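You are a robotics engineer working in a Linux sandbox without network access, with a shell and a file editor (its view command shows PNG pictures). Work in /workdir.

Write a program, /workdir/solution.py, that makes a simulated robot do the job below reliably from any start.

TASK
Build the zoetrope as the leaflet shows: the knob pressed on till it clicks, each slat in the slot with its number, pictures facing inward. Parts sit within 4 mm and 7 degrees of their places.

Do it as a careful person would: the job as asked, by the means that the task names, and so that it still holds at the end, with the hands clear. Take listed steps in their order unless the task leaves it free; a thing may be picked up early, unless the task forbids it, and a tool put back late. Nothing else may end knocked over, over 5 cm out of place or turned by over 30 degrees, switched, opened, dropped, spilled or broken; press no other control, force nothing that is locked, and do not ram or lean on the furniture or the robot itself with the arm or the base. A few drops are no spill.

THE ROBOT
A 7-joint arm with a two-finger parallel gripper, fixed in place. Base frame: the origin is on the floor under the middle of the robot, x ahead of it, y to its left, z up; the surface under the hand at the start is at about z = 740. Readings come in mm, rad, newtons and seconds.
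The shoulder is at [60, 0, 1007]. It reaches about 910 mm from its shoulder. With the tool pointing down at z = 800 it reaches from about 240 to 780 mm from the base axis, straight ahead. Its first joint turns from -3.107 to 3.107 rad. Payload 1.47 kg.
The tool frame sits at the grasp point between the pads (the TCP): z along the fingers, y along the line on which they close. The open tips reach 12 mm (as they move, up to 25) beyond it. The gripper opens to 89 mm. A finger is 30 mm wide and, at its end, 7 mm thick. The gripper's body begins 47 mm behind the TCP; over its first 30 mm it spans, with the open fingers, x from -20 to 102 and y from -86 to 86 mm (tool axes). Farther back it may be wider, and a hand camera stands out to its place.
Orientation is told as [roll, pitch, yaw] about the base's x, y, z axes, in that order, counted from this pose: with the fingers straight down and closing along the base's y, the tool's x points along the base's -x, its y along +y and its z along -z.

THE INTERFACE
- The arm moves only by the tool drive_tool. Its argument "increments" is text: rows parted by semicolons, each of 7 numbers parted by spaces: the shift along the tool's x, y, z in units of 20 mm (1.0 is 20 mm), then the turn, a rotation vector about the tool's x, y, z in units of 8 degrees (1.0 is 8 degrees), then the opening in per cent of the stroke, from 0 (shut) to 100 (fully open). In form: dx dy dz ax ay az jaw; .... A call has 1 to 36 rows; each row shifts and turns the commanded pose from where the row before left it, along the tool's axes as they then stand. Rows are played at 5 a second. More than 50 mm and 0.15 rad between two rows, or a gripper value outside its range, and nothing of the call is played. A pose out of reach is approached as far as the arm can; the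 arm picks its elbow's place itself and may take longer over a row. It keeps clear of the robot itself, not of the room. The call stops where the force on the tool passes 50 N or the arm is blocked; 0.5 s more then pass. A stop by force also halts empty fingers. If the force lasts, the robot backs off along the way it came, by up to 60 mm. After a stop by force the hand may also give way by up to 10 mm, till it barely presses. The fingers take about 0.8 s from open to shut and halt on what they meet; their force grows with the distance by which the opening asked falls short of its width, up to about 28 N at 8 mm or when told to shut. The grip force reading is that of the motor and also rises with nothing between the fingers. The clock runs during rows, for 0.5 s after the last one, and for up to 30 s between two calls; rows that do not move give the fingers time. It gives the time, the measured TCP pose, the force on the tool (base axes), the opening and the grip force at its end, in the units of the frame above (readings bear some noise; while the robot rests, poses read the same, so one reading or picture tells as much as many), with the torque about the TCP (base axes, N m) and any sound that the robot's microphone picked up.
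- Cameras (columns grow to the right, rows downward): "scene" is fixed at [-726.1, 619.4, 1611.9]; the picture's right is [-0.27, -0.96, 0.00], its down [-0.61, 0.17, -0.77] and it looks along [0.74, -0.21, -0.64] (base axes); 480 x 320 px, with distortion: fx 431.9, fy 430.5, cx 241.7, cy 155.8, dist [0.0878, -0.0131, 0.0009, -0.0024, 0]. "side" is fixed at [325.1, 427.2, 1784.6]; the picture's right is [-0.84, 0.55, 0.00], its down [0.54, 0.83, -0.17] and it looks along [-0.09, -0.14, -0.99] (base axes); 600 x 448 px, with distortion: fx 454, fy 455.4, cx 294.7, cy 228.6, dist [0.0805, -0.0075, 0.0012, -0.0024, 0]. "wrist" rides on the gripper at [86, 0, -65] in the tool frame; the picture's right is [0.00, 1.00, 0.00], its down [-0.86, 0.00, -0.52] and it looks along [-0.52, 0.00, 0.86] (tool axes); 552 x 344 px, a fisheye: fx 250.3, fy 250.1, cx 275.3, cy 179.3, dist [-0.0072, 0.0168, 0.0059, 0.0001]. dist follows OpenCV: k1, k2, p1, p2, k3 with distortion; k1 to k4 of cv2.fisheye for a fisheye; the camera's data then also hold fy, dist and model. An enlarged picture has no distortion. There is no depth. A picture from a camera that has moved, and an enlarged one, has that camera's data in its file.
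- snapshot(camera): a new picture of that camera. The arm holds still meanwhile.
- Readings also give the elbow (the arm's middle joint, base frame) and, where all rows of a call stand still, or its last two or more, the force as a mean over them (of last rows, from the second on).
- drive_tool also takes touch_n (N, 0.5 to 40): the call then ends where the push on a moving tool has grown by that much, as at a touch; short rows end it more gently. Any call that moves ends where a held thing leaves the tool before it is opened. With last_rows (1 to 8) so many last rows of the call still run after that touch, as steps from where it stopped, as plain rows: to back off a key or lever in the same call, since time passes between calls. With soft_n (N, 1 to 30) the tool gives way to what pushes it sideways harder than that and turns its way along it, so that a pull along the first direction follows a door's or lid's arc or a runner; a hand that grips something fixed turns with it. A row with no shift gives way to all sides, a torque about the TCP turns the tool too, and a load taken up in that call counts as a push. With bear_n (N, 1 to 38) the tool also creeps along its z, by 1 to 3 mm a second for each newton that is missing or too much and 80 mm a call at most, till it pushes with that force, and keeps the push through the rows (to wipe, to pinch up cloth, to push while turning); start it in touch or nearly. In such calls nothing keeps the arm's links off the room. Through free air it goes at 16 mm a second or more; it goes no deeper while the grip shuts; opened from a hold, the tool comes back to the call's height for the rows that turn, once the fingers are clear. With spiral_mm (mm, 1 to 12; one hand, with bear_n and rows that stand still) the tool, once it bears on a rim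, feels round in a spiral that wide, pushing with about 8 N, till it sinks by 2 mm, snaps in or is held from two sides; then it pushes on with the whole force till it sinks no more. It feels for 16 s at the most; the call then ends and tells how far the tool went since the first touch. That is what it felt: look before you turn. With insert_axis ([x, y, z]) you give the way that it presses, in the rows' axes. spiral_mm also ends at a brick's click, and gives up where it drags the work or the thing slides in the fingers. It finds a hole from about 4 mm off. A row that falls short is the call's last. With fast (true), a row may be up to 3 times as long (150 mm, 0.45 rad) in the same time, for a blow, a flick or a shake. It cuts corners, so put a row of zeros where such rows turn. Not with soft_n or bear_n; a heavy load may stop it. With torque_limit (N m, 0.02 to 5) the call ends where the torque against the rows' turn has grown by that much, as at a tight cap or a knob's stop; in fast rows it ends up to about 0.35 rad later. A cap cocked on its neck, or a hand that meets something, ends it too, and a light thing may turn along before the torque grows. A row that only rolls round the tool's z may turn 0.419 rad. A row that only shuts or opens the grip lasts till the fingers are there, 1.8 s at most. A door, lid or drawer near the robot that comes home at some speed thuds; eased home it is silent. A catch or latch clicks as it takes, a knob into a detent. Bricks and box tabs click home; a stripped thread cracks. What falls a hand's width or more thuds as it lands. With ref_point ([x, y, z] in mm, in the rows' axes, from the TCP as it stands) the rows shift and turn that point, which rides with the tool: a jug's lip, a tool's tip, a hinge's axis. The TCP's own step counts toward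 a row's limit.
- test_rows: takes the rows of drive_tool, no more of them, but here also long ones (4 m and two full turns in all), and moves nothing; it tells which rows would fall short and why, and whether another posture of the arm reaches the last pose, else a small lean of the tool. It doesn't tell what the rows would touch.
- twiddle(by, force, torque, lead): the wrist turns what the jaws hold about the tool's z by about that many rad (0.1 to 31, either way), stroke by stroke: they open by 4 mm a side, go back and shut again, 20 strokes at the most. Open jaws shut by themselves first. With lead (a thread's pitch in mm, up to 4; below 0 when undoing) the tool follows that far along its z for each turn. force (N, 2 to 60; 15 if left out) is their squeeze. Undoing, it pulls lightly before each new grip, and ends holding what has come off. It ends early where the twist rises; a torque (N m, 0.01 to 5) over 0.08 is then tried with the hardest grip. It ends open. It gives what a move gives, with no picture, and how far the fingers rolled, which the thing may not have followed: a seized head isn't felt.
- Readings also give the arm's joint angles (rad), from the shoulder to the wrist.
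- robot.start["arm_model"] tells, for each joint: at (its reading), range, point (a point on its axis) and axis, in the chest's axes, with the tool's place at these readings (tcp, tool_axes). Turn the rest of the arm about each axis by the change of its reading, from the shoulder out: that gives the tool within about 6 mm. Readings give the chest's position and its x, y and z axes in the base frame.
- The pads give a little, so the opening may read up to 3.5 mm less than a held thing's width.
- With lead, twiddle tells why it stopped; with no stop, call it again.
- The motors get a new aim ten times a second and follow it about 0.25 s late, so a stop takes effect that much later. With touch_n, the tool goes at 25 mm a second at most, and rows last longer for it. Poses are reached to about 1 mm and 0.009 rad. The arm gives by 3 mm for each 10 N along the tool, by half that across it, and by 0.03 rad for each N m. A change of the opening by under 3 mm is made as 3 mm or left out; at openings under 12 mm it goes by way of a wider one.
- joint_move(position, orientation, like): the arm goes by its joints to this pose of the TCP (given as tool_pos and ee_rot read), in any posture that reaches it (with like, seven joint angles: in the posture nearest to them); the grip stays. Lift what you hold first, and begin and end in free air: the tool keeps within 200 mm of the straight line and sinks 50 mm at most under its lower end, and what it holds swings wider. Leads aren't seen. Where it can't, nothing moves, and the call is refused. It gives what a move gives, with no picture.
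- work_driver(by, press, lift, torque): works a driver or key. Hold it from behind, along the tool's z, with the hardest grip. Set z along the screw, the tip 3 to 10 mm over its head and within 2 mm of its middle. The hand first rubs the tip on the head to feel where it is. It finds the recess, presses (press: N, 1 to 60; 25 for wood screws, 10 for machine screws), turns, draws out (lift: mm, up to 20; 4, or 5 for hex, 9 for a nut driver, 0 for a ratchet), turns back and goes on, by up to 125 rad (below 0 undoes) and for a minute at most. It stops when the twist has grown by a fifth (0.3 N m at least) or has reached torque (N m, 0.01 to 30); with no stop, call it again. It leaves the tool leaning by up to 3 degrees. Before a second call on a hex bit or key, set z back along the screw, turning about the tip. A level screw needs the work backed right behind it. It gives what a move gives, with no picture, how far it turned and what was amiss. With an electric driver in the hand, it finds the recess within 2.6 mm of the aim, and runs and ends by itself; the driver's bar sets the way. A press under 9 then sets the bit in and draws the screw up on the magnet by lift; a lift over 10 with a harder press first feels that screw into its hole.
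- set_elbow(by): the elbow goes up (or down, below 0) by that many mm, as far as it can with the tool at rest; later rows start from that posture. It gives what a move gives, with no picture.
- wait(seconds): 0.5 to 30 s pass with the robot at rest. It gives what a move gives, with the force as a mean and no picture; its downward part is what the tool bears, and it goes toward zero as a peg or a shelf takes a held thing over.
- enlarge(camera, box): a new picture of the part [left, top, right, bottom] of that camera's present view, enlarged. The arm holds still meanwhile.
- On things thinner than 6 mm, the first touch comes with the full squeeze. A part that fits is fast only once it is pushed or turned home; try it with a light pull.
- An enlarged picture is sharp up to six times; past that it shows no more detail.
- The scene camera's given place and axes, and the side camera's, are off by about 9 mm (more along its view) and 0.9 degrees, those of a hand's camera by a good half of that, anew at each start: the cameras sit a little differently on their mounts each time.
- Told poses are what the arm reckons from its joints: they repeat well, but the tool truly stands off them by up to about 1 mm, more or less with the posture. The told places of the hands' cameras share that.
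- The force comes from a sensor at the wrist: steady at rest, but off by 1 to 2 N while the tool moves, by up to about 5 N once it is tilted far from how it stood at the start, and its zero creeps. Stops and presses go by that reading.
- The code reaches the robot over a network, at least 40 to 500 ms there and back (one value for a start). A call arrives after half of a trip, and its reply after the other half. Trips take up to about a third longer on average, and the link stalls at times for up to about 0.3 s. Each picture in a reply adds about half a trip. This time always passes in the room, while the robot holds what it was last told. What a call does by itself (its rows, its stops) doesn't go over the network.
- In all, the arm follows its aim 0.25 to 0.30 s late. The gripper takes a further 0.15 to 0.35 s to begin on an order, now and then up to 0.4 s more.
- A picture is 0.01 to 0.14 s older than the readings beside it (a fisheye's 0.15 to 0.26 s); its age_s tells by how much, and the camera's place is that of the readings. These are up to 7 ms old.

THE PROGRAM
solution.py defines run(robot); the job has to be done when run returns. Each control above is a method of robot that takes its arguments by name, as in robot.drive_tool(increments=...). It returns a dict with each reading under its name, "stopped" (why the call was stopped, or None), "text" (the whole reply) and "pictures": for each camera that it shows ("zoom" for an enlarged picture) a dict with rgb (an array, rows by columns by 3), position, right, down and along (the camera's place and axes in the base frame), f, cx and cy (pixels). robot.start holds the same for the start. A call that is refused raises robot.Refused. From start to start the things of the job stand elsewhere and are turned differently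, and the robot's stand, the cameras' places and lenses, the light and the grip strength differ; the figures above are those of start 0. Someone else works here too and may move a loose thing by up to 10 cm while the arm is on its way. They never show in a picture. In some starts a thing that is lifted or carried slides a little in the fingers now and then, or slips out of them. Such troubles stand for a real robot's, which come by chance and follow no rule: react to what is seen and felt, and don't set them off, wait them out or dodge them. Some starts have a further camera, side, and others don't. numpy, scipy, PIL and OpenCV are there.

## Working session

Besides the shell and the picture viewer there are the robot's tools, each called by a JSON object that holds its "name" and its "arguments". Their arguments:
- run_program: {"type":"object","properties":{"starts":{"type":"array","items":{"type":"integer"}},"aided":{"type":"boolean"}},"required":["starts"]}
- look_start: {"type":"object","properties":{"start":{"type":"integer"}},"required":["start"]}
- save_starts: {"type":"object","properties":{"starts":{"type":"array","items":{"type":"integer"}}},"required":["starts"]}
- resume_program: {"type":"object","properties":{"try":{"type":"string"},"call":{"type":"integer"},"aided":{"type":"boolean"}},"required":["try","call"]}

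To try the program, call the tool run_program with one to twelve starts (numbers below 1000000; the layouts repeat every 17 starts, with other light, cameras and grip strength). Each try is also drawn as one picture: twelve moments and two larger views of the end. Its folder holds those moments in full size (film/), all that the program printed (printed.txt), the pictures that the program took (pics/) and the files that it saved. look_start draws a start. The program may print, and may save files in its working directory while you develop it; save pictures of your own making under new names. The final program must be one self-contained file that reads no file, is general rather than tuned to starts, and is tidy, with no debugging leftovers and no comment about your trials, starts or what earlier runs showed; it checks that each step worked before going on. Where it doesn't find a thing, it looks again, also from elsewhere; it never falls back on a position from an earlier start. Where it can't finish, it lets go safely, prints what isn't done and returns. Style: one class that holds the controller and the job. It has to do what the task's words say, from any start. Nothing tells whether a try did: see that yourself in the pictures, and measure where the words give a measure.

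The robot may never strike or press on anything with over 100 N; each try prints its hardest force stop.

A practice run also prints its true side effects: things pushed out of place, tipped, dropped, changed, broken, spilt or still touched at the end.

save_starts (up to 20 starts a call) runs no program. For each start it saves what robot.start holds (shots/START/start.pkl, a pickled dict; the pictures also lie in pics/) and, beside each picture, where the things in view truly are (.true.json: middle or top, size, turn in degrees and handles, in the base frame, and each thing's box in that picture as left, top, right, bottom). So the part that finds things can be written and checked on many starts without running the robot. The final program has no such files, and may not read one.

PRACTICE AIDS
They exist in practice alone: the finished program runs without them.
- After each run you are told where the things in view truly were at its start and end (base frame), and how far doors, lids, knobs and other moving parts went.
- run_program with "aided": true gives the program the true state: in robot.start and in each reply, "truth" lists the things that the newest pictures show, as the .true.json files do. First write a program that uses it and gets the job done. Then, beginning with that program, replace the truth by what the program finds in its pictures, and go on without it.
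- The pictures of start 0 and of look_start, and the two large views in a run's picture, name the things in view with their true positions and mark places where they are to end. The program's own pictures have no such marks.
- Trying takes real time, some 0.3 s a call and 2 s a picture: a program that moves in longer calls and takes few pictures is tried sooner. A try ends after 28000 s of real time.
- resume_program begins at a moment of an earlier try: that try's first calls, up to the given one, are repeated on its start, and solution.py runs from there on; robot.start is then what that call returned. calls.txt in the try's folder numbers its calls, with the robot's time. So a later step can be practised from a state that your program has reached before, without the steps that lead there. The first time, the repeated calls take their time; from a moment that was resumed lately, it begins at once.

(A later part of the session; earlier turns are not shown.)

```bash
cd /workdir; cat src/a_head.py
```

```text
"""Builds the zoetrope: collar, bearing, turntable, weight, sleeve, knob, twelve slats.

Lengths are in mm and angles in rad. A pose is a 4 x 4 matrix in the base frame. Every
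thing is measured by fitting its outline to enlarged pictures of the wrist camera.
"""
from contextlib import suppress
from functools import lru_cache
from itertools import product
from types import SimpleNamespace

import cv2
import numpy as np
from scipy.ndimage import gaussian_filter, maximum_filter, median_filter
from scipy.optimize import least_squares, linear_sum_assignment
from scipy.spatial.transform import Rotation

UP = np.array([0., 0., 1.])
DEGREE = np.pi / 180

# The robot
SHOULDER = np.array([60., 0., 1007.])
ARM_LENGTH, WRIST_BACK, WRIST_OFFSET = 641, 247, 76
HEADING_LIMIT = 152 * DEGREE
POSTURE = (-.2, 0, 2.05, 0, 1.29, 0)
FINGERS_DOWN = np.diag([-1., 1., -1.])
STROKE = 88.8

# The kit. A round thing is a list of cylinders (radius, bottom, top) about its own z,
# and of further circles (radius, height) that show on its faces.
TABLE_LEVEL, MAT_THICKNESS = 740, 9
BORE, FILLET = 4.3, 1.4
SPINDLE_TOP, BOSS_TOP, BASE_RADIUS = 117, 33.7, 60
ROUND = {
    'collar': ([(11, -5, 5)], [(BORE, -5), (BORE, 5)]),
    'bearing': ([(13, -4.5, 4.5)], [(r, h) for r in (BORE, 7, 10.5) for h in (-4.5, 4.5)]),
    'weight': ([(22, -5, 5)], [(BORE, -5), (BORE, 5)]),
    'sleeve': ([(9, -7, 7)], [(BORE, -7), (BORE, 7)]),
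    'knob': ([(9, -17.5, -4.5), (12.95, -4.5, 4.4)], [(BORE, -17.5)]),
    'turntable': ([(15, -17, 7)], [(BORE, 7)]),
    'base': ([(BASE_RADIUS, 0, 9.5), (4, BOSS_TOP, SPINDLE_TOP - 2)], [(13, BOSS_TOP), (3, SPINDLE_TOP)]),
}
FLOOR, RIM = -17, -3.6
BULK = {'turntable': [(93.5, -22, RIM)], 'base': [(40, 0, 17), (19, 0, BOSS_TOP)]}
SLOT_RADIUS, SLOT_EDGES, NUMBER_RADIUS = 85, (78.1, 81.5, 88.5, 91.8), 64
STACK = ['collar', 'bearing', 'turntable', 'weight', 'sleeve', 'knob']
SMALL_PARTS = [name for name in STACK if name != 'turntable']
SLAT, HOLDER = np.array([40., 3., 80.]), np.array([50., 13.5, 12.])
PICTURE_SIDE, PICTURE_BOTTOM, PICTURE_TOP = 19, -24.5, 39
SLATS = [f'slat {number}' for number in range(1, 13)]
HOLDERS = [f'holder {number}' for number in range(1, 13)]
SLAT_ORDER = [f'slat {number}' for number in (1, 2, 3, 4, 5, 6, 12, 11, 10, 9, 8, 7)]

# The handling
GAP, HOVER, LEAST_LEAN, ELBOW_ROOM = 13, 46, -33 * DEGREE, 135
SLAT_OPENING, SLAT_OVERLAP, SLAT_RISE, SLAT_HOVER, SLAT_ASIDE = 14, 24, 55, 104, 25
MOST_SLANT, LIFT = 62 * DEGREE, 32


class Unfinished(Exception):
    """A step that could not be done."""


class Dropped(Exception):
    """The held thing has left the fingers."""


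# Geometry

def unit(vectors):
    return vectors / (np.linalg.norm(vectors, axis=-1, keepdims=True) + 1e-12)


def wrap(angle):
    return (angle + np.pi) % (2 * np.pi) - np.pi


def bearing_of(vector):
    return np.arctan2(vector[1], vector[0])


def level(angle):
    return np.array([np.cos(angle), np.sin(angle), 0.])


def turn(vector):
    return Rotation.from_rotvec(vector).as_matrix()


def turn_vector(matrix):
    return Rotation.from_matrix(matrix).as_rotvec()


def pose(position=(0, 0, 0), rotation=np.eye(3)):
    matrix = np.eye(4)
    matrix[:3, :3], matrix[:3, 3] = rotation, position
    return matrix


def inverse(frame):
    return np.linalg.inv(frame)


def raised(frame, height):
    return pose(height * UP) @ frame


def turned(frame, vector):
    """A pose turned about its own origin and axes."""
    return frame @ pose(rotation=turn(vector))


def carry(frame, points):
    return np.asarray(points) @ frame[:3, :3].T + frame[:3, 3]


def tilt_of(frame):
    return np.arccos(np.clip(frame[2, 2], -1, 1))


def distance(first, second):
    return np.linalg.norm(first[:3, 3] - second[:3, 3])


def span(reach, step=1.):
    return np.arange(-reach, reach + step / 2, step)


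def apart(first, second):
    """The level distance between two poses."""
    return np.linalg.norm(first[:2, 3] - second[:2, 3])


def grid(*axes):
    return np.stack(np.meshgrid(*axes, indexing='ij'), -1).reshape(-1, len(axes)).astype(float)


def corners_of(size):
    return grid(*[(-.5, .5)] * 3) * size


def best_of(trials):
    """The one of the tuples that begins with the highest score."""
    return max(trials, key=lambda trial: trial[0])


# Pictures

def camera_frame(picture):
    left, _, right = np.linalg.svd(np.c_[picture['right'], picture['down'], picture['along']])
    return pose(picture['position'], left @ right)


def make_view(picture, mount=np.eye(4)):
    """A picture with the pose of its camera, corrected by the mount's error."""
    told = camera_frame(picture)
    rgb, f, cx, cy = (picture[key] for key in ('rgb', 'f', 'cx', 'cy'))
    if np.any(picture.get('dist', 0)):
        lens = np.array([[f, 0, cx], [0, picture['fy'], cy], [0, 0, 1]])
        rgb = cv2.undistort(rgb, lens, np.array(picture['dist'], float))
    return SimpleNamespace(rgb=rgb, told=told, frame=told @ mount, f=f, centre=np.array([cx, cy]), cache={})


def project(view, points):
    local = (np.asarray(points) - view.frame[:3, 3]) @ view.frame[:3, :3]
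    return view.centre + view.f * local[..., :2] / np.maximum(local[..., 2:], 1)


def on_level(view, pixels, height):
    rays = np.c_[(pixels - view.centre) / view.f, np.ones(len(pixels))] @ view.frame[:3, :3].T
    return view.frame[:3, 3] + rays * ((height - view.frame[2, 3]) / rays[:, 2:])


def within(view, pixels, margin=3):
    return ((pixels > margin) & (pixels < np.array(view.rgb.shape[1::-1]) - 1 - margin)).all(-1)


def pixels_per_mm(view, point):
    return view.f / max((point - view.frame[:3, 3]) @ view.frame[:3, 2], 1)


def flatten(view, plane, width, height, scale):
    """What the view shows of the plane's x and y, with its origin in the middle and y upward."""
    rows, columns = np.mgrid[:round(height * scale) + 1, :round(width * scale) + 1] / scale
    local = np.stack([columns - width / 2, height / 2 - rows, 0 * rows], -1)
    pixels = project(view, carry(plane, local)).astype(np.float32)
    image = cv2.remap(view.rgb, pixels, None, cv2.INTER_LINEAR, borderMode=cv2.BORDER_REPLICATE)
    return image, within(view, pixels), local


def is_green(rgb):
    red, green, blue = np.moveaxis(cv2.GaussianBlur(rgb, (0, 0), 1) + 4., -1, 0)
    return (green > 1.13 * red) & (green > .93 * blue) & (green > 30)


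def is_red(rgb):
    red, green, blue = np.moveaxis(rgb + 4., -1, 0)
    return (red > 1.25 * green) & (red > 1.15 * blue) & (green < 1.15 * blue + 8)


def is_plain(rgb):
    """Black, grey or white, under any light."""
    red, green, blue = np.moveaxis(cv2.GaussianBlur(rgb, (0, 0), 1) + 10., -1, 0)
    return (green < 1.1 * red) & (red < 1.2 * blue) & (red < 1.15 * green)


def sample(image, view, points, outside=0):
    """What an image of the view's size holds where the points show."""
    pixels = project(view, points)
    shown = within(view, pixels)
    columns, rows = np.moveaxis(np.rint(pixels * shown[..., None]).astype(int), -1, 0)
    return np.where(shown, image[rows, columns], outside)


def silhouette(view, pieces):
    """The pixels that convex pieces cover, each given by its points."""
    mask = np.zeros(view.rgb.shape[:2], np.uint8)
    for points in pieces:
        points = points[(points - view.frame[:3, 3]) @ view.frame[:3, 2] > 10]
        if len(points):
            cv2.fillConvexPoly(mask, cv2.convexHull(np.rint(project(view, points)).astype(np.int32)), 1)
    return mask > 0


def blobs(mask, opening):
    """The mask's patches, largest first, each as its pixels."""
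    mask = cv2.morphologyEx(mask.astype(np.uint8), cv2.MORPH_OPEN, np.ones((opening, opening)))
    count, labels, stats, _ = cv2.connectedComponentsWithStats(mask)
    order = sorted(range(1, count), key=lambda label: -stats[label, cv2.CC_STAT_AREA])
    return [np.argwhere(labels == label)[:, ::-1] for label in order[:8]]


def smoothed(view):
    if 'smooth' not in view.cache:
        view.cache['smooth'] = cv2.GaussianBlur(16 * np.sqrt(view.rgb + np.float32(6)), (0, 0), 1)
    return view.cache['smooth']


def edge_field(view, blur):
    """Per pixel a complex number: its size tells how clear an edge is, its angle twice the normal's."""
    blur = round(max(blur, .6) * 2) / 2
    if blur not in view.cache:
        dy, dx = np.gradient(smoothed(view), axis=(0, 1))
        energy = (dx * dx + dy * dy).sum(2)
        field = ((dx + 1j * dy) ** 2).sum(2) / (energy + 4 + 6 * np.median(energy))
        view.cache[blur] = gaussian_filter(field.astype(np.complex64), blur)
    return view.cache[blur]


# Outlines

def size_of(name):
    return HOLDER if name.startswith('holder') else SLAT


def round_outline(name, eye):
    """Points and tangents of the edges that an eye sees of a round thing, in the thing's frame."""
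    cylinders, circles = ROUND[name]
    circles = [circle for circle in circles if abs(eye[2] - circle[1]) > .25 * np.linalg.norm(eye)]
    rims = [(radius, height) for radius, *ends in cylinders for height in ends]
    points, tangents = [], []
    for radius, height in circles + (rims[:-1] if name in ('knob', 'base') else rims):
        angles = np.linspace(0, 2 * np.pi, int(min(12 + 2 * radius, 90)), endpoint=False)
        points.append(np.c_[radius * np.cos(angles), radius * np.sin(angles), 0 * angles + height])
        tangents.append(np.c_[-np.sin(angles), np.cos(angles), 0 * angles])
    slope = np.hypot(*eye[:2]) / np.linalg.norm(eye)
    for (radius, bottom, top), side in product(cylinders, (-1, 1)):
        angle = bearing_of(eye) + side * np.arccos(min(radius / (np.hypot(*eye[:2]) + 1e-9), 1))
        heights = np.linspace(bottom, top, int(min((top - bottom) * slope / 1.8, 16)) + 2)[1:-1]
        points.append(radius * level(angle) + np.outer(heights, UP))
        tangents.append(np.outer(np.ones_like(heights), UP))
    if name == 'turntable':
        for angle in np.arange(12) * np.pi / 6:
            points.append(grid(SLOT_EDGES, np.linspace(-17, 17, 6), [RIM]) @ turn(angle * UP).T)
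            tangents.append(np.tile(level(angle + np.pi / 2), (len(points[-1]), 1)))
    points, tangents = np.vstack(points), np.vstack(tangents)
    rays = unit(eye - points) + 1e-9
    flat = (rays[:, :2] ** 2).sum(1)
    nearest = -(points[:, :2] * rays[:, :2]).sum(1) / flat
    seen = np.ones(len(points), bool)
    for radius, bottom, top in cylinders + BULK.get(name, []):
        square = nearest ** 2 - ((points[:, :2] ** 2).sum(1) - (radius - .02) ** 2) / flat
        chord = np.sqrt(np.maximum(square, 0))
        ends = (np.array([[bottom], [top]]) - points[:, 2]) / rays[:, 2]
        enters = np.maximum(np.maximum(nearest - chord, ends.min(0)), 0)
        seen &= np.minimum(nearest + chord, ends.max(0)) - enters < .05
    for (radius, _, top), (wider, *_) in zip(cylinders, cylinders[1:]):
        if wider > radius:
            seen &= (points[:, 2] != top) | (np.hypot(*points[:, :2].T) > radius + .1)
    edges = [(points[seen], tangents[seen])] + ([rounded_rim(*rims[-1], eye)] if name == 'knob' else [])
    return map(np.vstack, zip(*edges))


def rounded_rim(radius, height, eye):
    """The same for the skyline of a rounded upper rim."""
    radial = np.array([level(angle) for angle in np.arange(36) * np.pi / 18])
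    centres, tangents = (radius - FILLET) * radial + (height - FILLET) * UP, np.cross(UP, radial)
    normals = unit(np.cross(tangents, eye - centres))
    normals *= np.sign((normals * (radial + UP)).sum(1, keepdims=True))
    seen = np.minimum(normals[:, 2], (normals * radial).sum(1)) > -.15
    return (centres + FILLET * normals)[seen], tangents[seen]


def box_outline(name, eye):
    """The same for a holder, a slat or a slat's nearer side: x along its width, y out of its back, z up."""
    half = size_of(name) / 2
    edges, corners = [], []
    if name == 'slat side':
        corners = half * [(np.sign(eye[0]), *signs) for signs in ((-1, -1), (-1, 1), (1, 1), (1, -1))]
    else:
        for axis, signs in product(range(3), product((-1, 1), repeat=2)):
            others = [other for other in range(3) if other != axis]
            faces = sum(sign * eye[other] > half[other] for sign, other in zip(signs, others))
            if faces == 1 or faces == 2 and axis == 1:
                ends = np.outer([-1, 1], half)
                ends[:, others] = signs * half[others]
                edges.append(ends)
    if name == 'slat' and eye[1] < -.2 * np.linalg.norm(eye):
        corners = np.array([[PICTURE_SIDE * side, -half[1], height] for side, height in
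                            ((-1, PICTURE_BOTTOM), (-1, PICTURE_TOP), (1, PICTURE_TOP), (1, PICTURE_BOTTOM))])
    points, tangents = [], []
    for first, last in edges + list(zip(corners, np.roll(corners, 1, 0))):
        count = int(np.clip(np.linalg.norm(last - first) / 3, 4, 20))
        points.append(first + np.outer((np.arange(count) + .5) / count, last - first))
        tangents.append(np.tile(unit(last - first), (count, 1)))
    return np.vstack(points), np.vstack(tangents)


def outline(name, frame, view, keep=None):
    """A thing's visible edges: their points, pixels and normals in the picture."""
    eye = (view.frame[:3, 3] - frame[:3, 3]) @ frame[:3, :3]
    points, tangents = (round_outline if name in ROUND else box_outline)(name, eye)
    points, tangents = carry(frame, points), tangents @ frame[:3, :3].T
    if keep:
        kept = keep(points, view)
        points, tangents = points[kept], tangents[kept]
    pixels = project(view, points)
    return points, pixels, unit(project(view, points + .01 * tangents) - pixels)[:, ::-1] * [1, -1]


def support(name, frame, views, shifts=np.zeros((1, 3)), slack=0., keep=None):
    """How well the pictures' edges bear out a thing's outline (1 at best), for each shift of it."""
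    total, count = np.zeros(len(shifts)), np.zeros(len(shifts))
    centre = frame[:3, 3]
    for view in views:
        _, pixels, normals = outline(name, frame, view, keep)
        field = edge_field(view, slack * pixels_per_mm(view, centre))
        pixels = pixels + (project(view, centre + shifts) - project(view, centre))[:, None]
        shown = within(view, pixels)
        columns, rows = np.moveaxis(np.rint(pixels * shown[..., None]).astype(int), -1, 0)
        directions = (normals @ [1, -1j]) ** 2
        sectors = np.rint(np.angle(directions) * 3 / np.pi).astype(int) % 6
        weights = 1 / (np.bincount(sectors)[sectors] + 5)
        total += ((field[rows, columns] * directions).real * shown) @ weights
        count += np.maximum(shown @ weights, .3 * weights.sum())
    return total / np.maximum(count, .1)


def edge_offsets(view, pixels, normals, reach):
    """How far along each normal the best edge lies, and a weight for it."""
    steps = np.arange(-reach - 1, reach + 1.1, .5)
    where = (pixels[:, None] + steps[:, None] * normals[:, None]).astype(np.float32)
    profile = cv2.remap(smoothed(view), where, None, cv2.INTER_CUBIC, borderMode=cv2.BORDER_REPLICATE)
    slope, steps = np.linalg.norm(profile[:, 2:] - profile[:, :-2], axis=2), steps[1:-1]
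< truncated lines 364-434 >
...eturn mat @ pose([*np.mean(sides, 1), 0]), np.diff(sides)[:, 0] / 2


def fit_mount(base, views, mount):
    """Fits the base and, in place, the camera's mount: first to the red patch's rim, then to all edges."""
    rims = [cv2.convexHull(blobs(is_red(view.rgb), 5)[0])[:, 0] for view in views]

    def misfit(values):
        mount[:] = pose(values[2:5], turn(values[5:] / 100))
        errors = [values[5:], values[2:5] / 20]
        for view, rim in zip(views, rims):
            view.frame = view.told @ mount
            points = on_level(view, rim[within(view, rim)], base[2, 3] + 7)
            errors.append(np.linalg.norm(points[:, :2] - values[:2], axis=1) - BASE_RADIUS - .5)
        return np.concatenate(errors)

    values = least_squares(misfit, np.r_[base[:2, 3], np.zeros(6)], loss='soft_l1').x
    misfit(values)
    return fit('base', pose([*values[:2], base[2, 3]]), views, [9, 9, 9, 1e-4, 1e-4, 1e-4],
               (4, 3, 3, 2, 2, 1.5, 1, .7, .7), mount=mount)


def standing_out(view, plane, half):
    """Places on the plane that differ from their surroundings both along and across it."""
    image, shown, local = flatten(view, plane, *(2 * half), .5)
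    lab = cv2.cvtColor(image, cv2.COLOR_RGB2LAB) * np.float32([.6, 1.5, 1.5])
    contrast = np.min([np.linalg.norm(lab - median_filter(lab, size), axis=2)
                       for size in ((55, 1, 1), (1, 55, 1))], 0)
    contrast = np.minimum(contrast, 35) * shown * np.where(is_green(image), .25, 1)
    found = []
    for size in (2.2, 6):
        strength = gaussian_filter(contrast, size)
        peaks = (strength == maximum_filter(strength, 11)) & (strength > 8)
        found += zip(strength[peaks], carry(plane, local[peaks]))
    return found


def attitudes(name):
    """The ways in which a round part may lie."""
    found = []
    for tilt in range(0, 181 if name == 'knob' else 91, 15):
        count = max(round(18 * np.sin(tilt * DEGREE)), 1)
        sweep = np.pi if tilt == 90 and name != 'knob' else 2 * np.pi
        found += [turn(level(angle) * tilt * DEGREE) for angle in np.arange(count) * sweep / count]
    return found


def depth_of(name, rotation):
    """How far a thing reaches below its origin."""
    if name not in ROUND:
        return np.abs(rotation[2]) @ SLAT / 2
    upright = rotation[2, 2]
    return max(radius * np.sqrt(max(1 - upright ** 2, 0)) - end * upright
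               for radius, *ends in ROUND[name][0] + BULK.get(name, []) for end in ends)


def colour_of(name, frame, views):
    """The median colour of a round part in each view."""
    radius, bottom, top = ROUND[name][0][-1]
    rings = [(radius + BORE) / 2 * level(angle) + height * UP
             for angle, height in grid(np.arange(24) * np.pi / 12, np.linspace(bottom, top, 3))]
    colours = []
    for view in views:
        pixels = project(view, carry(frame, rings))
        columns, rows = np.rint(pixels[within(view, pixels)]).astype(int).T
        if len(rows):
            colours.append(np.median(view.rgb[rows, columns], 0))
    return colours


def colour_fits(name, colour):
    """Whether a part can show this colour, under any light."""
    red, green, blue = colour + 6
    if name == 'knob':
        return red > 1.12 * green and red > 1.08 * blue and green < 1.2 * blue
    if name == 'sleeve':
        return blue > 1.15 * green and blue > 1.3 * red
    if name == 'weight':
        return blue < .8 * min(red, green) and red < 1.6 * green or green > 200
    spread = max(red, green, blue) / min(red, green, blue)
    return spread < 1.5 and (name == 'bearing' or green > 90)


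def search_part(name, place, views, levels, reach=8):
    """The best fit of a round part near a place, and its support."""
    steps = span(reach, 1.6)
    shifts = grid(steps, steps, levels)
    trials = []
    for rotation in attitudes(name):
        frame = pose([*place[:2], depth_of(name, rotation)], rotation)
        centre = pose(shifts.mean(0)) @ frame
        scores = support(name, centre, views, shifts - shifts.mean(0), slack=.8)
        trials.append((scores.max(), pose(shifts[scores.argmax()]) @ frame))
    trials.sort(key=lambda trial: -trial[0])
    fits = [fit(name, frame, views, [1, 1, 1, .1, .1, 1e-4]) for _, frame in trials[:4]]
    scores = [support(name, frame, views)[0] for frame in fits]
    return max(scores), fits[int(np.argmax(scores))]


def settle(name, frame, views, spread, steps, keep=None):
    """Fits a thing that may be off its pose by the steps along its own axes. Gives the support too."""
    shifts = grid(*steps) @ frame[:3, :3].T
    scores = support(name, frame, views, shifts, .6, keep)
    fits = [fit(name, start, views, spread, (1.2, 1, .7, .5, .5), keep)
            for start in (frame, pose(shifts[scores.argmax()]) @ frame)]
    scores = [support(name, frame, views, keep=keep)[0] for frame in fits]
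    return max(scores), fits[int(np.argmax(scores))]


def leaned(frame, angle):
    """A slat's pose, tipped about its foot."""
    foot = pose((5 - SLAT[2] / 2) * UP)
    return turned(frame @ foot, [angle, 0, 0]) @ inverse(foot)


def settle_standing(frame, view, steps, keep):
    """Fits a slat that stands in a slot, in which it may lean. Gives the support too."""
    plain = is_plain(view.rgb)
    shifts = grid(*steps) @ frame[:3, :3].T
    inner = grid(span(18, 6), span(1, 2), [0, 39.5])
    trials = []
    for lean in span(7, .35) * DEGREE:
        leaning = leaned(frame, lean)
        scores = support('slat', leaning, [view], shifts, .3, keep)
        scores *= .5 + .5 * sample(plain, view, carry(leaning, inner) + shifts[:, None]).mean(1)
        trials.append((scores.max(), pose(shifts[scores.argmax()]) @ leaning))
    return best_of(trials)


def settle_hanging(frame, view):
    """Fits a slat in the fingers by the narrow side that it shows: its long edges, then its two ends."""
    score, across = settle('slat side', frame, [view], [.001, 2, .001, .02, .001, .001], ([0], span(2, .4), [0]))
    frame = across if score > .3 else frame
    side = np.sign(carry(inverse(frame), view.frame[:3, 3])[0])
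    ends = grid([side * SLAT[0] / 2], span(.7, .7), span(SLAT[2] / 2, SLAT[2]))
    along = unit(np.diff(project(view, carry(frame, ends[:2])), axis=0))[0]
    edges = (edge_field(view, 1) * (along @ [1, -1j]) ** 2).real
    shifts = grid(span(3, .2), [0], np.arange(-15, 3, .2))
    scores = sample(edges, view, carry(frame, ends + shifts[:, None])).mean(1)
    return frame @ pose(shifts[np.argmax(scores - .03 * shifts[:, 0] ** 2 - .008 * np.abs(shifts[:, 2]))])


def showing(views, point, margin=12):
    return [view for view in views if within(view, project(view, point), margin)]


def scan_slats(views, mat, half):
    """Poses of upright slats on the mat with their support, the clearest first."""
    greens = [is_green(view.rgb) for view in views]

    def upper(points, _view):
        return points[:, 2] > mat[2, 3] + 30

    def hides_mat(frame):
        hidden = [0]
        for view, green in zip(views, greens):
            pixels = project(view, carry(frame, grid(span(15, 10), [0], span(30, 10))))
            columns, rows = np.rint(pixels[within(view, pixels)]).astype(int).T
            hidden += list(~green[rows, columns])
        return np.mean(hidden) ** 2

    steps = np.arange(-21, 21, 1.5)
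    shifts = grid(steps, steps, [0]) @ mat[:3, :3].T
    trials = []
    for tile in grid(*(np.arange(21 - size, size + 20, 42) for size in half), [SLAT[2] / 2]):
        frame = pose(carry(mat, tile), mat[:3, :3] @ turn(-np.pi / 2 * UP))
        scores = support('slat', frame, showing(views, frame[:3, 3] + 35 * UP), shifts, .8, upper)
        frame = pose(shifts[scores.argmax()]) @ frame
        trials.append((scores.max() * hides_mat(frame), frame))
    fits = []
    for _, frame in sorted(trials, key=lambda trial: -trial[0])[:50]:
        score, frame = settle('slat', frame, showing(views, frame[:3, 3] + 35 * UP), [2, 2, .5, .01, .003, .02],
                              (span(12), span(3), [0]), upper)
        fits.append((score * hides_mat(frame), frame))
    found = []
    for score, frame in sorted(fits, key=lambda trial: -trial[0]):
        if all(distance(frame, other) > 45 for _, other in found):
            found.append((score, frame))
    return found


def search_slat(views, evidence, floor, seed=0):
    """The pose in which a slat covers most of the evidence for it (1) and least against it (below 0)."""
    sightings = [(on_level(view, np.argwhere(signs > 0)[:, ::-1], floor + height), signs[signs > 0])
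                 for (view, signs), height in product(zip(views, evidence), (5, 35))]
    seeds, weights = map(np.concatenate, zip(*sightings))
    if not len(seeds):
        return 0, None
    random, count = np.random.default_rng(seed), 5000
    skin = grid(np.linspace(-19, 19, 6), [0], np.linspace(-39, 39, 11))
    spread = np.array([14, 14, 5, .35, .2, .1])
    trials = np.c_[random.choice(seeds[:, :2], count, p=weights / weights.sum()), random.uniform(-MAT_THICKNESS, 4, count),
                   random.uniform(-np.pi, np.pi, count), random.uniform(-1, np.pi / 2, count).clip(0), np.zeros(count)]
    trials[::10, 2] = random.uniform(0, 70, count // 10)
    trials[::7, 5] = random.uniform(-np.pi / 2, np.pi / 2, len(trials[::7]))
    for stage in range(12):
        trials += random.normal(size=trials.shape) * spread * .78 ** stage
        trials[:, 2] = trials[:, 2].clip(-MAT_THICKNESS - 2)
        rotations = Rotation.from_euler('ZXY', trials[:, 3:]).as_matrix() @ turn([-np.pi / 2, 0, 0])
        centres = np.c_[trials[:, :2], floor + trials[:, 2] + np.abs(rotations[:, 2]) @ SLAT / 2]
        points = centres[:, None] + skin @ rotations.transpose(0, 2, 1)
        scores = -trials[:, 2].clip(0) / 400
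        for view, signs in zip(views, evidence):
            sight = unit(view.frame[:3, 3] - centres)
            area = np.abs(np.einsum('ni,nij->nj', sight, rotations)) @ (SLAT[1] / SLAT)
            scores += sample(signs, view, points).clip(-(stage + 1) / 6).mean(1) * (area + .1)
        order = np.argsort(-scores)
        trials = np.repeat(trials[order[:count // 10]], 10, 0)
    return scores[order[0]], pose(centres[order[0]], rotations[order[0]])


def turn_right_way(frame, views):
    """Of the four like poses of a slat, the one that has its picture and its number where they show."""
    def brightness(frame, view, heights, share):
        points = carry(frame, grid(span(15), [0], np.arange(*heights)))
        return np.percentile(np.log(sample(view.rgb.min(2), view, points) + 20.), share)

    def likeness(frame):
        total = .3 * frame[2, 2]
        for view in showing(views, frame[:3, 3]):
            facing = -unit(view.frame[:3, 3] - frame[:3, 3]) @ frame[:3, 1]
            total += facing * (brightness(frame, view, (-20, 20), 75) - np.log(130))
            total += abs(facing) * (brightness(frame, view, (26, 38), 96) - brightness(frame, view, (-38, -26), 96))
        return total

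    return max((turned(frame, np.pi * axis) for axis in np.eye(4, 3)), key=likeness)


def rough_turntable(views, mat, half):
    """Where a dark disc of the turntable's size lies, and in which view it shows best."""
    disc = cv2.circle(np.zeros((113, 113), np.float32), (56, 56), 55, -1, -1)
    cv2.circle(disc, (56, 56), 47, 1, -1)
    best, place = .45, None
    for view in views:
        plane = raised(mat, 12)
        image, shown, local = flatten(view, plane, *(2 * half + 160), .5)
        dark = (~is_green(image) & (np.ptp(image, axis=2) < 30) & (image.max(2) < 150) & shown).astype(np.float32)
        scores = cv2.filter2D(dark, -1, disc / (disc > 0).sum(), borderType=cv2.BORDER_CONSTANT)
        scores *= (np.abs(local[..., :2]) < half).all(2)
        if scores.max() > best:
            best, place = scores.max(), carry(plane, local.reshape(-1, 3)[scores.argmax()])
    return None if place is None else pose([*place[:2], mat[2, 3] + depth_of('turntable', np.eye(3))])


def slot_frame(number):
    """A seated slat's pose in the turntable's frame, whose x points at slot 1."""
    angle = (1 - number) * np.pi / 6
    return pose(SLOT_RADIUS * level(angle) + (FLOOR + SLAT[2] / 2) * UP, turn((angle - np.pi / 2) * UP))


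def strokes(grey):
    """The thin bright lines of a picture with 4 pixels a mm, from 0 to 1."""
    lines = cv2.morphologyEx(np.float32(grey), cv2.MORPH_TOPHAT, np.ones((17, 17)))
    return np.clip(lines / max(np.percentile(lines, 97), 1) * 1.4 - .4, 0, 1)


def number_band(view, table):
    """The turntable's ring of numbers, unrolled clockwise from its x at a quarter degree a column."""
    radii, angles = np.meshgrid(NUMBER_RADIUS + np.arange(36, -37, -1) / 4, np.arange(1440) * -DEGREE / 4, indexing='ij')
    local = np.stack([radii * np.cos(angles), radii * np.sin(angles), 0 * radii + FLOOR], -1)
    pixels = project(view, carry(table, local)).astype(np.float32)
    return strokes(cv2.remap(view.rgb, pixels, None, cv2.INTER_LINEAR).min(2))


def turn_to_numbers(view, table, band=None):
    """Turns a turntable's pose so that its x points at the 1: by a known band, or by the wide 10, 11, 12."""
    seen = number_band(view, table)
    if band is not None:
        spectrum = (np.fft.rfft(seen) * np.fft.rfft(band).conj()).sum(0)
        return turned(table, -np.fft.irfft(spectrum).argmax() * DEGREE / 4 * UP)
    ink = seen.sum(0)
    first = round(-np.angle(np.fft.rfft(ink)[12]) / 12 / DEGREE * 4)
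    widths = np.roll(ink, 60 - first).reshape(12, 120) @ np.linspace(-1, 1, 120) ** 2
    first += 120 * np.argmax(sum(np.roll(widths, back) for back in (1, 2, 3)))
    return turned(table, -first * DEGREE / 4 * UP)


def glyph(ink):
    """A number's strokes, cut out and brought to one height."""
    count, labels, stats, _ = cv2.connectedComponentsWithStats((ink > .35).astype(np.uint8))
    if count < 2:
        return np.zeros((24, 44), np.float32)
    tall = 1 + np.flatnonzero(stats[1:, cv2.CC_STAT_HEIGHT] > .7 * stats[1:, cv2.CC_STAT_HEIGHT].max())
    left, top, width, height = cv2.boundingRect(np.isin(labels, tall).astype(np.uint8))
    scale = height / 20
    cut = np.array([[scale, 0, left + (width - 1) / 2 - 21.5 * scale], [0, scale, top + (height - 1) / 2 - 11.5 * scale]])
    image = cv2.warpAffine(cv2.GaussianBlur(ink, (0, 0), scale), cut, (44, 24), flags=cv2.WARP_INVERSE_MAP | cv2.INTER_LINEAR)
    return (image - image.mean()) / (np.linalg.norm(image - image.mean()) + 1e-6)


def table_glyphs(view, table):
    planes = [table @ slot_frame(number) @ pose([0, NUMBER_RADIUS - SLOT_RADIUS, -SLAT[2] / 2]) for number in range(1, 13)]
    return [glyph(strokes(flatten(view, plane, 23, 17, 4)[0].min(2))) for plane in planes]


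def slat_glyph(view, slat):
    """The number in the upper part of a slat's picture."""
    plane = slat @ pose([5, -SLAT[1] / 2, 28.5], turn([np.pi / 2, 0, 0]))
    return glyph(strokes(-60 * np.log(flatten(view, plane, 25, 18, 4)[0].max(2) + 10.)))
```

```bash
cd /workdir; sed -n 360,440p src/a_head.py; cat src/b_arm.py
```

```text
    steps = np.arange(-reach - 1, reach + 1.1, .5)
    where = (pixels[:, None] + steps[:, None] * normals[:, None]).astype(np.float32)
    profile = cv2.remap(smoothed(view), where, None, cv2.INTER_CUBIC, borderMode=cv2.BORDER_REPLICATE)
    slope, steps = np.linalg.norm(profile[:, 2:] - profile[:, :-2], axis=2), steps[1:-1]
    before, middle, after = slope[:, :-2], slope[:, 1:-1], slope[:, 2:]
    merit = middle * (middle >= np.maximum(before, after)) / (1 + 2 * (steps[1:-1] / reach) ** 2)
    best = np.arange(len(pixels)), merit.argmax(1)
    fraction = (before - after)[best] / ((before - 2 * middle + after)[best] - 1e-6) / 4
    weights = merit[best] ** 2 / (merit[best] ** 2 + 6) * within(view, pixels)
    return steps[1:-1][best[1]] + np.clip(fraction, -.25, .25), weights


def fit(name, frame, views, spread, reaches=(2, 1.5, 1, .7, .5, .5), keep=None, mount=None):
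    """Moves a thing's outline onto the edges. spread: how far it may shift and turn, in its own axes.

    Given a mount, the camera's mount is fitted too, in place.
    """
    start = frame
    stiffness = np.r_[np.square(spread) ** -1., np.full(6, 1e12 if mount is None else 1e-3)]
    for reach in reaches:
        rows, offsets, weights, bounds = [], [], [], []
        for view in views:
            points, pixels, normals = outline(name, frame, view, keep)
            if not within(view, pixels).any():
                continue
            window = max(reach * pixels_per_mm(view, frame[:3, 3]), 2)
            offset, weight = edge_offsets(view, pixels, normals, window)
            seen, own = carry(inverse(view.frame), points), carry(inverse(frame), points)
            slope = np.c_[normals * view.f, -(normals * (pixels - view.centre)).sum(1)] / seen[:, 2:]
            own_slope = slope @ view.frame[:3, :3].T @ frame[:3, :3]
            rows.append(np.c_[own_slope, np.cross(own, own_slope), -slope, -np.cross(seen, slope)])
            offsets.append(offset)
            weights.append(weight)
            bounds.append(np.full(len(offset), max(window / 4, .6)))
        if not rows:
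            break
        rows, offsets, weights, bounds = map(np.concatenate, (rows, offsets, weights, bounds))
        back = inverse(frame) @ start
        pull = stiffness * np.r_[back[:3, 3], turn_vector(back[:3, :3]), np.zeros(6)]
        step = np.zeros(12)
        for scale in (3, 2, 1, 1, 1):
            weighted = rows.T * weights / (1 + ((offsets - rows @ step) / (scale * bounds)) ** 2)
            step = np.linalg.solve(weighted @ rows + np.diag(stiffness), weighted @ offsets + pull)
        frame = frame @ pose(step[:3], turn(step[3:6]))
        if mount is not None:
            mount[:] = mount @ pose(step[6:9], turn(step[9:]))
            for view in views:
                view.frame = view.told @ mount
    return frame


# Finding things

def find_mat(views, height):
    """The green mat's pose (x away from the robot) and half size."""
    points = []
    for view in views:
        patches = blobs(is_green(view.rgb), 3)
        for patch in patches:
            if len(patch) > .1 * len(patches[0]) and len(patch) > 300:
                points.append(on_level(view, patch, height)[:, :2])
    if not points:
        return None
    centre, size, angle = cv2.minAreaRect(np.vstack(points).astype(np.float32))
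    outward = level(angle * DEGREE + (np.pi / 2 if size[0] > size[1] else 0))
    outward *= np.sign(outward[:2] @ (centre - SHOULDER[:2]))
    mat = pose([*centre, height], turn(bearing_of(outward) * UP))
    local = (np.vstack(points) - centre) @ mat[:2, :2]
    sides = []
    for axis in (0, 1):
        bands = np.rint(local[:, 1 - axis] / 15)
        strips = [local[bands == band, axis] for band in np.unique(bands)]
        sides.append([np.percentile([strip.min() for strip in strips], 30),
                      np.percentile([strip.max() for strip in strips], 70)])
    return mat @ pose([*np.mean(sides, 1), 0]), np.diff(sides)[:, 0] / 2


def fit_mount(base, views, mount):
    """Fits the base and, in place, the camera's mount: first to the red patch's rim, then to all edges."""
    rims = [cv2.convexHull(blobs(is_red(view.rgb), 5)[0])[:, 0] for view in views]



# The arm and the gripper

def tool_pose(position, heading, lean=0.):
    """Fingers down and the camera toward the heading, then the fingers swung toward it by lean."""
    return pose(position, turn((heading + np.pi) * UP) @ FINGERS_DOWN @ turn([0, lean, 0]))


def to_polar(tool):
    """Radius, azimuth, height, swing and heading: paths in these keep the last joint in its range."""
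    offset = tool[:3, 3] - SHOULDER
    azimuth = bearing_of(offset)
    rotation = turn(-azimuth * UP) @ tool[:3, :3]
    swing = unit(np.cross(rotation[:, 2], UP)) * np.arccos(np.clip(-rotation[2, 2], -1, 1))
    heading = bearing_of(turn(-swing) @ rotation[:, 0])
    return np.r_[np.hypot(*offset[:2]), azimuth, tool[2, 3], swing[:2], heading]


def from_polar(polar):
    radius, azimuth, height, *swing, heading = polar
    rotation = turn(azimuth * UP) @ turn([*swing, 0]) @ tool_pose((0, 0, 0), heading)[:3, :3]
    return pose(SHOULDER * [1, 1, 0] + radius * level(azimuth) + height * UP, rotation)


def reachable(tool, spare=0):
    wrist = tool[:3, 3] - WRIST_BACK * tool[:3, 2] - SHOULDER
    x, y, z = wrist @ tool[:3, :3]
    return (np.hypot(z, np.hypot(x, y) - WRIST_OFFSET) < ARM_LENGTH - spare
            and abs(np.arctan2(y, x)) < HEADING_LIMIT and abs(to_polar(tool)[5]) < HEADING_LIMIT
            and np.hypot(*wrist[:2]) > 215 and np.hypot(*(tool[:3, 3] - SHOULDER)[:2]) > 200)


def pad_way(tool):
    """The way upward in the plane of the pads, scaled to rise by 1."""
    way = UP - tool[2, 1] * tool[:3, 1]
    return way / way[2]


def withdrawn(tool, height):
    return pose(height * pad_way(tool)) @ tool


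def fingertips(opening):
    """How far the tips stand beyond the TCP."""
    return np.sqrt(55 ** 2 - (opening / 2 - 8.9) ** 2) - 30


def loft(*sections):
    """Points over the skin of a body, given by rectangles (z, x from, x to, y from, y to) from its lowest on."""
    points = []
    for first, last in zip(sections, sections[1:]):
        for z, *sides in np.linspace(first, last, int(np.abs(np.subtract(last, first)).max() / 7) + 2):
            xs, ys = (np.linspace(*ends, int(abs(ends[1] - ends[0]) / 7) + 2) for ends in (sides[:2], sides[2:]))
            points += [grid(xs, sides[2:] if points else ys, [z]), grid(sides[:2], ys[1:-1], [z])]
    return np.vstack(points)


@lru_cache
def hand_points(opening, closed=None):
    """Points over the hand in the tool's frame, from an opening down to a closed one."""
    closed = opening if closed is None else closed
    tips, inner = max(fingertips(opening), fingertips(closed)), closed / 2
    finger = loft(*((tips - back, -half, half, inner, opening / 2 + thickness) for back, half, thickness in
                    ((0, 15.5, 7), (17, 15.5, 8), (21, 17, 14), (30, 17, 20), (40, 17, 31), (50, 15, 42), (72, 10, 51))))
    body = loft((-47, -22, 22, -52, 52), (-80, -30, 30, -54, 54), (-150, -38, 38, -50, 50), (-175, -46, 46, -60, 60))
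    plug = loft((-80, -56, -30, -18, 18), (-120, -56, -30, -18, 18))
    camera = loft(*((z, near, far, -14, 14) for z, near, far in
                    ((-58, 92, 100), (-72, 74, 108), (-83, 70, 112), (-96, 55, 92), (-125, 25, 45))))
    wrist = [radius * level(angle) - back * UP for back, radius in ((185, 80), (200, 115)) for angle in np.arange(0, 6.3, .07)]
    return np.vstack([finger, finger * [1, -1, 1], body, plug, camera, wrist])


def pieces_of(name):
    """Points round each convex piece of a thing, in its own frame."""
    if name not in ROUND:
        return [grid(*(np.linspace(-size / 2, size / 2, count) for size, count in zip(size_of(name), (5, 2, 9))))]
    cylinders = ROUND[name][0] + BULK.get(name, [])
    pieces = [np.array([radius * level(angle) + height * UP for height in ends
                        for angle in np.linspace(0, 2 * np.pi, int(radius) + 8)]) for radius, *ends in cylinders]
    if name == 'turntable':
        pieces[-1][:, 2] = np.minimum(pieces[-1][:, 2], FLOOR)
        pieces += [grid(SLOT_EDGES[::3], span(24, 48), (FLOOR, RIM)) @ turn(angle * UP) for angle in np.arange(12) * np.pi / 6]
    return pieces


def width_of(name, hold=None):
    """A thing's width between the pads; a slat's depends on its pose in the tool's frame."""
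    return 2 * ROUND[name][0][-1][0] if name in ROUND else SLAT[np.argmax(np.abs(hold[1, :3]))]


def between_pads(hold, name):
    """A thing's pose in the tool's frame once the pads have centred and squared it."""
    if name in ROUND:
        square = np.cross(hold[:3, 2], unit(hold[:3, 2] * [1, 0, 1]))
    else:
        across = hold[:3, np.argmax(np.abs(hold[1, :3]))]
        square = np.cross(across, [0, np.sign(across[1]), 0])
    return pose(hold[:3, 3] * [1, 0, 1], turn(square) @ hold[:3, :3])


def slat_grip(side, lean):
    """The tool's pose in a slat's frame when it holds it by its upper end."""
    middle = tool_pose((SLAT[2] - SLAT_OVERLAP) / 2 * UP, side, lean)
    return middle @ pose((SLAT_OVERLAP / 2 - fingertips(SLAT[1])) * UP)


def edge_grip(side, slant, height, offset):
    """The same when it holds it by its long edges, at that height of the slat and that far off the pads' middle."""
    return tool_pose(height * UP, side * np.pi / 2, slant) @ pose([offset, 0, 8 - fingertips(SLAT[0])])


def joints_pose(start, angles):
    """The tool's pose at these joint angles."""
    model = start['arm_model']
    frame = pose(start['chest position'])
    for point, axis, change in zip(np.array(model['point']), np.array(model['axis']), angles - model['at']):
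        frame = frame @ pose(point, turn(change * axis)) @ pose(-point)
    return frame @ pose(model['tcp'], np.transpose(model['tool_axes']))


def reading_pose(reading):
    return pose(reading['tool_pos'], Rotation.from_euler('xyz', reading['ee_rot']).as_matrix() @ FINGERS_DOWN)
```

```bash
cd /workdir; cat src/c_class.py
```

```text
class ZoetropeBuilder:
    """The controller and the job."""

    def __init__(self, robot):
        self.robot = robot
        self.reading = robot.start
        self.tool = reading_pose(robot.start)
        self.opening = STROKE
        self.lens = robot.start['pictures']['wrist']
        self.told_camera = inverse(self.tool) @ camera_frame(self.lens)
        self.mount = np.eye(4)
        self.mat = self.mat_half = None
        self.things = {}
        self.held = self.hold = None
        self.band = self.glyphs = None
        self.done = []

    # Moving

    def drive(self, frames=(), rest=2, pace=45, **options):
        """Plays straight moves through the frames. Tells whether the arm got to the end."""
        rows, last = [], self.tool
        for frame in frames:
            step = inverse(last) @ frame
            shift, spin = step[:3, 3], turn_vector(step[:3, :3])
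            count = int(max(np.linalg.norm(shift) / pace, np.linalg.norm(spin) / .14)) + 1
            rows += [np.r_[shift @ turn(spin * row / count) / 20, spin / DEGREE / 8] / count for row in range(count)]
            last = frame
        jaw = np.clip(100 * self.opening / STROKE, 0, 100)
        rows = [' '.join(f'{value:.5f}' for value in (*row, jaw)) for row in rows + [np.zeros(6)] * rest]
        for first in range(0, len(rows), 36):
            self.reading = self.robot.drive_tool(increments=';'.join(rows[first:first + 36]), **options)
            if self.held and ('left the tool' in self.reading['text']
                              or self.reading['opening'] < max(width_of(self.held, self.hold) - 7, 1)):
                self.tool = reading_pose(self.reading)
                self.things[self.held] = self.tool @ self.hold
                self.held = None
                raise Dropped
            if self.reading['stopped'] or 'out of reach' in self.reading['text']:
                self.tool = reading_pose(self.reading)
                return False
        self.tool = last
        return True

    def descend(self, height, pace, touch, slack=0., tries=1, way=UP):
        """Goes straight down, and on after a touch that leaves it short. Tells whether it came within the slack."""
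        for _ in range(tries):
            if self.drive([pose((height - self.tool[2, 3]) * way) @ self.tool], pace=pace, touch_n=touch):
                return True
            self.note('touch', self.tool[2, 3] - height)
            if self.tool[2, 3] < height + slack:
                return True
        return False

    def set_opening(self, opening):
        self.opening = opening
        self.drive(rest=4)

    def floors(self, place):
        """The levels on which a thing may rest there, the likeliest first: turntable, base, mat or table."""
        off_axis = np.hypot(*(place - self.things['base'][:3, 3])[:2])
        if 'turntable' in self.done and off_axis < SLOT_EDGES[-1] and place[2] > self.mat[2, 3] + BOSS_TOP:
            return self.things['turntable'][2, 3] + np.linspace(FLOOR, RIM, 4)
        if off_axis < BASE_RADIUS:
            return self.mat[2, 3] + np.array([13, 9, 17, 5])
        on_mat = (np.abs(carry(inverse(self.mat), place)[:2]) < self.mat_half).all()
        return self.mat[2, 3] - np.linspace(0, MAT_THICKNESS, 3)[::1 if on_mat else -1]

    def bodies(self, without=()):
        """The convex pieces of all known things. A slat in the drum counts as thicker, since it may lean."""
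        return [carry(frame, points * [1, 5 if name in SLATS and name in self.done else 1, 1])
                for name, frame in self.things.items() if name not in without and name != self.held
                for points in pieces_of(name)]

    def relief(self, margin, without=()):
        """A function that gives the height of what stands under points, all things widened by the margin."""
        cell, extent = 2, 700
        into_mat = inverse(self.mat)
        outward, along = np.mgrid[-extent:extent:cell, -extent:extent:cell]
        on_mat = (abs(outward) < self.mat_half[0] + 2) & (abs(along) < self.mat_half[1] + 2)
        leaflet = np.minimum((outward - self.mat_half[0] - 35 + margin) * 1.45, 230)
        heights = np.maximum(MAT_THICKNESS * on_mat, leaflet) + self.mat[2, 3] - MAT_THICKNESS
        for points in self.bodies(without):
            cells = (carry(into_mat, points)[:, 1::-1] + extent) / cell
            hull = cv2.convexHull(np.rint(cells).astype(np.int32))
            mask = cv2.fillConvexPoly(np.zeros(heights.shape, np.uint8), hull, 1)
            cv2.polylines(mask, [hull], True, 1, max(round(2 * margin / cell), 1))
            heights[(mask > 0) & (heights < points[:, 2].max())] = points[:, 2].max()

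        def under(points):
            cells = np.rint((carry(into_mat, points)[:, :2] + extent) / cell).astype(int)
            return heights[tuple(np.clip(cells, 0, len(heights) - 1).T)]
        return under

    @staticmethod
    def clearance(tool, points, under):
        points = carry(tool, points)
        return (points[:, 2] - under(points)).min()

    def back_off(self, tool, points, under, limit, room=2.):
        """Draws a tool's pose back along its z till the points have that much room; None past the limit."""
        back = 0
        while back < limit:
            lack = room - self.clearance(tool @ pose(-back * UP), points, under)
            if lack <= 0:
                return tool @ pose(-back * UP)
            back += max(lack, .3)
        return None

    @staticmethod
    def in_sight(point, eye, under):
        ray = point + np.outer(np.arange(2, 150, 3), unit(eye - point))
        return (ray[:, 2] > under(ray))[:int(np.linalg.norm(eye - point) / 3)].all()

    def moving_points(self):
        """Points over the hand and what it holds, in the tool's frame."""
        held = [carry(self.hold, points) for points in pieces_of(self.held)] if self.held else []
        return np.vstack([hand_points(self.opening), *held])

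    def travel(self, goal, near=3):
        """Goes to a pose over everything that is in the way."""
        points, under, fresh = self.moving_points(), self.relief(20), False
        for attempt in range(4):
            if not fresh and (attempt == 2 or attempt and self.is_cramped()):
                self.take_posture()
                fresh = True
            first = to_polar(self.tool)
            change = to_polar(goal) - first
            sweep = abs(change[1]) + abs(change[5]) + np.hypot(*change[3:5])
            count = int(max(np.hypot(change[0], change[1] * first[0]) / 38, sweep / .13)) + 1
            frames = [from_polar(first + change * step / count) for step in range(count + 1)]
            lifts = np.array([max(18 - self.clearance(frame, points, under), 0) for frame in frames])
            lifts = np.minimum(np.maximum.accumulate(lifts), np.maximum.accumulate(lifts[::-1])[::-1])
            path = [raised(frame, lift) for frame, lift in zip(frames, lifts)]
            self.drive(path[int(lifts[0] < 1):] + [goal] * int(lifts[-1] > 0), rest=3)
            error = inverse(self.tool) @ reading_pose(self.reading)
            shift, spin = error[:3, 3], turn_vector(error[:3, :3])
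            share = .6 if np.linalg.norm(np.r_[shift, 150 * spin]) < 2 else 1
            self.tool = self.tool @ pose(share * shift, turn(share * spin))
            if distance(self.tool, goal) < near and (fresh or not self.is_cramped()):
                return
        raise Unfinished('the arm cannot get to a pose that it needs')

    def swing_to(self, angles):
        """Goes by the joints to about these angles, well over the table. Tells whether it could."""
        goal = joints_pose(self.robot.start, np.array(angles))
        goal = raised(goal, max(self.mat[2, 3] + 235 - carry(goal, self.moving_points())[:, 2].min(), 0))
        orientation = Rotation.from_matrix(goal[:3, :3] @ FINGERS_DOWN).as_euler('xyz')
        try:
            self.reading = self.robot.joint_move(position=goal[:3, 3].tolist(), orientation=orientation.tolist(),
                                                 like=list(map(float, angles)))
        except self.robot.Refused as why:
            self.note('refused', np.array(angles), str(why)[:150])
            return False
        self.tool = reading_pose(self.reading) if self.reading['stopped'] else goal
        self.note('posture', np.array(self.reading['joint angles']))
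        return True

    def take_posture(self):
        """Brings the arm to its elbow-up posture high over the table, in steps if one move is refused."""
        lack = self.mat[2, 3] + 250 - self.tool[2, 3]
        if lack > 20 and not self.drive([raised(self.tool, lack)]):
            self.swing_to(self.reading['joint angles'])
        goal = np.r_[bearing_of(self.tool[:3, 3] - SHOULDER), POSTURE]
        for _ in range(8):
            now = np.array(self.reading['joint angles'])
            if self.swing_to(goal) or not any(self.swing_to(now + share * (goal - now)) for share in (.5, .25, .12)):
                return

    def is_cramped(self):
        """Whether the wrist has flipped over or one of its joints is near its end."""
        *_, roll, bend, spin = self.reading['joint angles']
        return abs(roll) > 2.1 or bend < -1.5 or abs(spin) > 2.92

    def mind_posture(self):
        """The shoulder's joints drift against each other; this brings them back before one meets its end."""
        angles = self.reading['joint angles']
        if max(abs(angles[0] - bearing_of(self.tool[:3, 3] - SHOULDER)), abs(angles[2])) > .9:
            self.take_posture()

    # Looking

    def look(self, target, radius):
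        """An enlarged picture of a ball round the target, from where the hand is."""
        local = carry(inverse(self.tool @ self.told_camera @ self.mount), target)
        angle = np.arctan2(np.hypot(*local[:2]), local[2])
        middle = np.array([self.lens['cx'], self.lens['cy']]) + self.lens['f'] * angle * unit(local[:2])
        half = max(self.lens['f'] * np.arctan(radius / np.linalg.norm(local)), 40)
        size = np.array(self.lens['rgb'].shape[1::-1])
        box = np.r_[np.clip(middle - half, 0, size - 40), np.clip(middle + half, 40, size)]
        reply = self.robot.enlarge(camera='wrist', box=[int(value) for value in box])
        return make_view(reply['pictures']['zoom'], self.mount)

    def look_from(self, eye, target, radius):
        """Takes the camera as near to the eye as it can, with the target clear of the fingers, and looks."""
        camera = self.told_camera @ self.mount
        points, under = hand_points(self.opening), self.relief(20)
        now, radial = to_polar(self.tool), level(bearing_of(eye - SHOULDER))
        options = []
        for away, up in ((0, 0), (-30, 0), (30, 0), (0, 40), (-70, 0), (70, 0), (-40, 70), (-130, 40)):
            place = eye + away * radial + up * UP
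            width = np.arctan(radius / np.linalg.norm(target - place))
            for heading, lean in product(np.arange(-150, 151, 15) * DEGREE, np.array([0, 15, 30, 42]) * DEGREE):
                tool = tool_pose(place, bearing_of(radial) + heading, lean) @ pose(-camera[:3, 3])
                x, y, z = carry(inverse(tool @ camera), target)
                misfit = (max(abs(np.arctan2(x, z)) + width - 50 * DEGREE, 0)
                          + max(abs(np.arctan2(y, z) + 12 * DEGREE) + width - 27 * DEGREE, 0))
                if reachable(tool, 5) and self.clearance(tool, points, under) > 18:
                    change = to_polar(tool) - now
                    motion = abs(change[5]) + 2 * np.hypot(*change[3:5])
                    options.append((25 * misfit + motion + np.hypot(away, up) / 12, tool))
            if options and min(cost for cost, _ in options) < 2.5:
                break
        if not options:
            raise Unfinished('no place for the camera')
        self.travel(min(options, key=lambda option: option[0])[1], near=60)
        return self.look(target, radius)

    def find_mat_roughly(self):
        """Finds the mat with the fixed cameras."""
        for camera in ('scene', 'side'):
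            picture = self.robot.start['pictures'].get(camera)
            if picture:
                found = find_mat([make_view(picture)], TABLE_LEVEL + MAT_THICKNESS)
                if found:
                    self.mat, self.mat_half = found
                    return
        raise Unfinished('the mat is not in sight')

    def find_base_roughly(self):
        for along in (0, 200, -200):
            target = carry(self.mat, [0, along, 0])
            view = self.look_from(target + 360 * UP, target, 190)
            for patch in blobs(is_red(view.rgb), 5):
                points = on_level(view, patch, self.mat[2, 3] + 9)[:, :2].astype(np.float32)
                centre, radius = cv2.minEnclosingCircle(points)
                if 50 < radius < 75 and cv2.contourArea(cv2.convexHull(points)) > 2.3 * radius ** 2:
                    return pose([*centre, self.mat[2, 3]])
        raise Unfinished('the base is not in sight')

    def calibrate(self):
        """Measures the base and the camera's mount together, from several sides."""
        base = self.things['base'] = self.find_base_roughly()
        tip = carry(base, SPINDLE_TOP * UP)
        views = []
        for heading, lean, spot in ((-110, 0, (0, 0, 62)), (0, 0, (65, -65, 70)), (0, 0, (65, 65, 70)),
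                                    (0, 32, (10, 0, 70)), (0, 0, (0, 0, 62)), (110, 0, (0, 0, 62))):
            tool = tool_pose(tip, bearing_of(tip - SHOULDER) + heading * DEGREE, lean * DEGREE) @ pose(-np.array(spot))
            while not reachable(tool) and np.linalg.norm(tool[:3, 3] - tip) < 200:
                tool = pose(-10 * level(bearing_of(tip - SHOULDER))) @ tool
            self.travel(tool)
            views.append(self.look(carry(base, 45 * UP), 85))
        self.things['base'] = fit_mount(base, views, self.mount)
        self.note('cal', self.things['base'][:3, 3], self.mount[:3, 3], support('base', self.things['base'], views))
        return support('base', self.things['base'], views)[0] > .65
```

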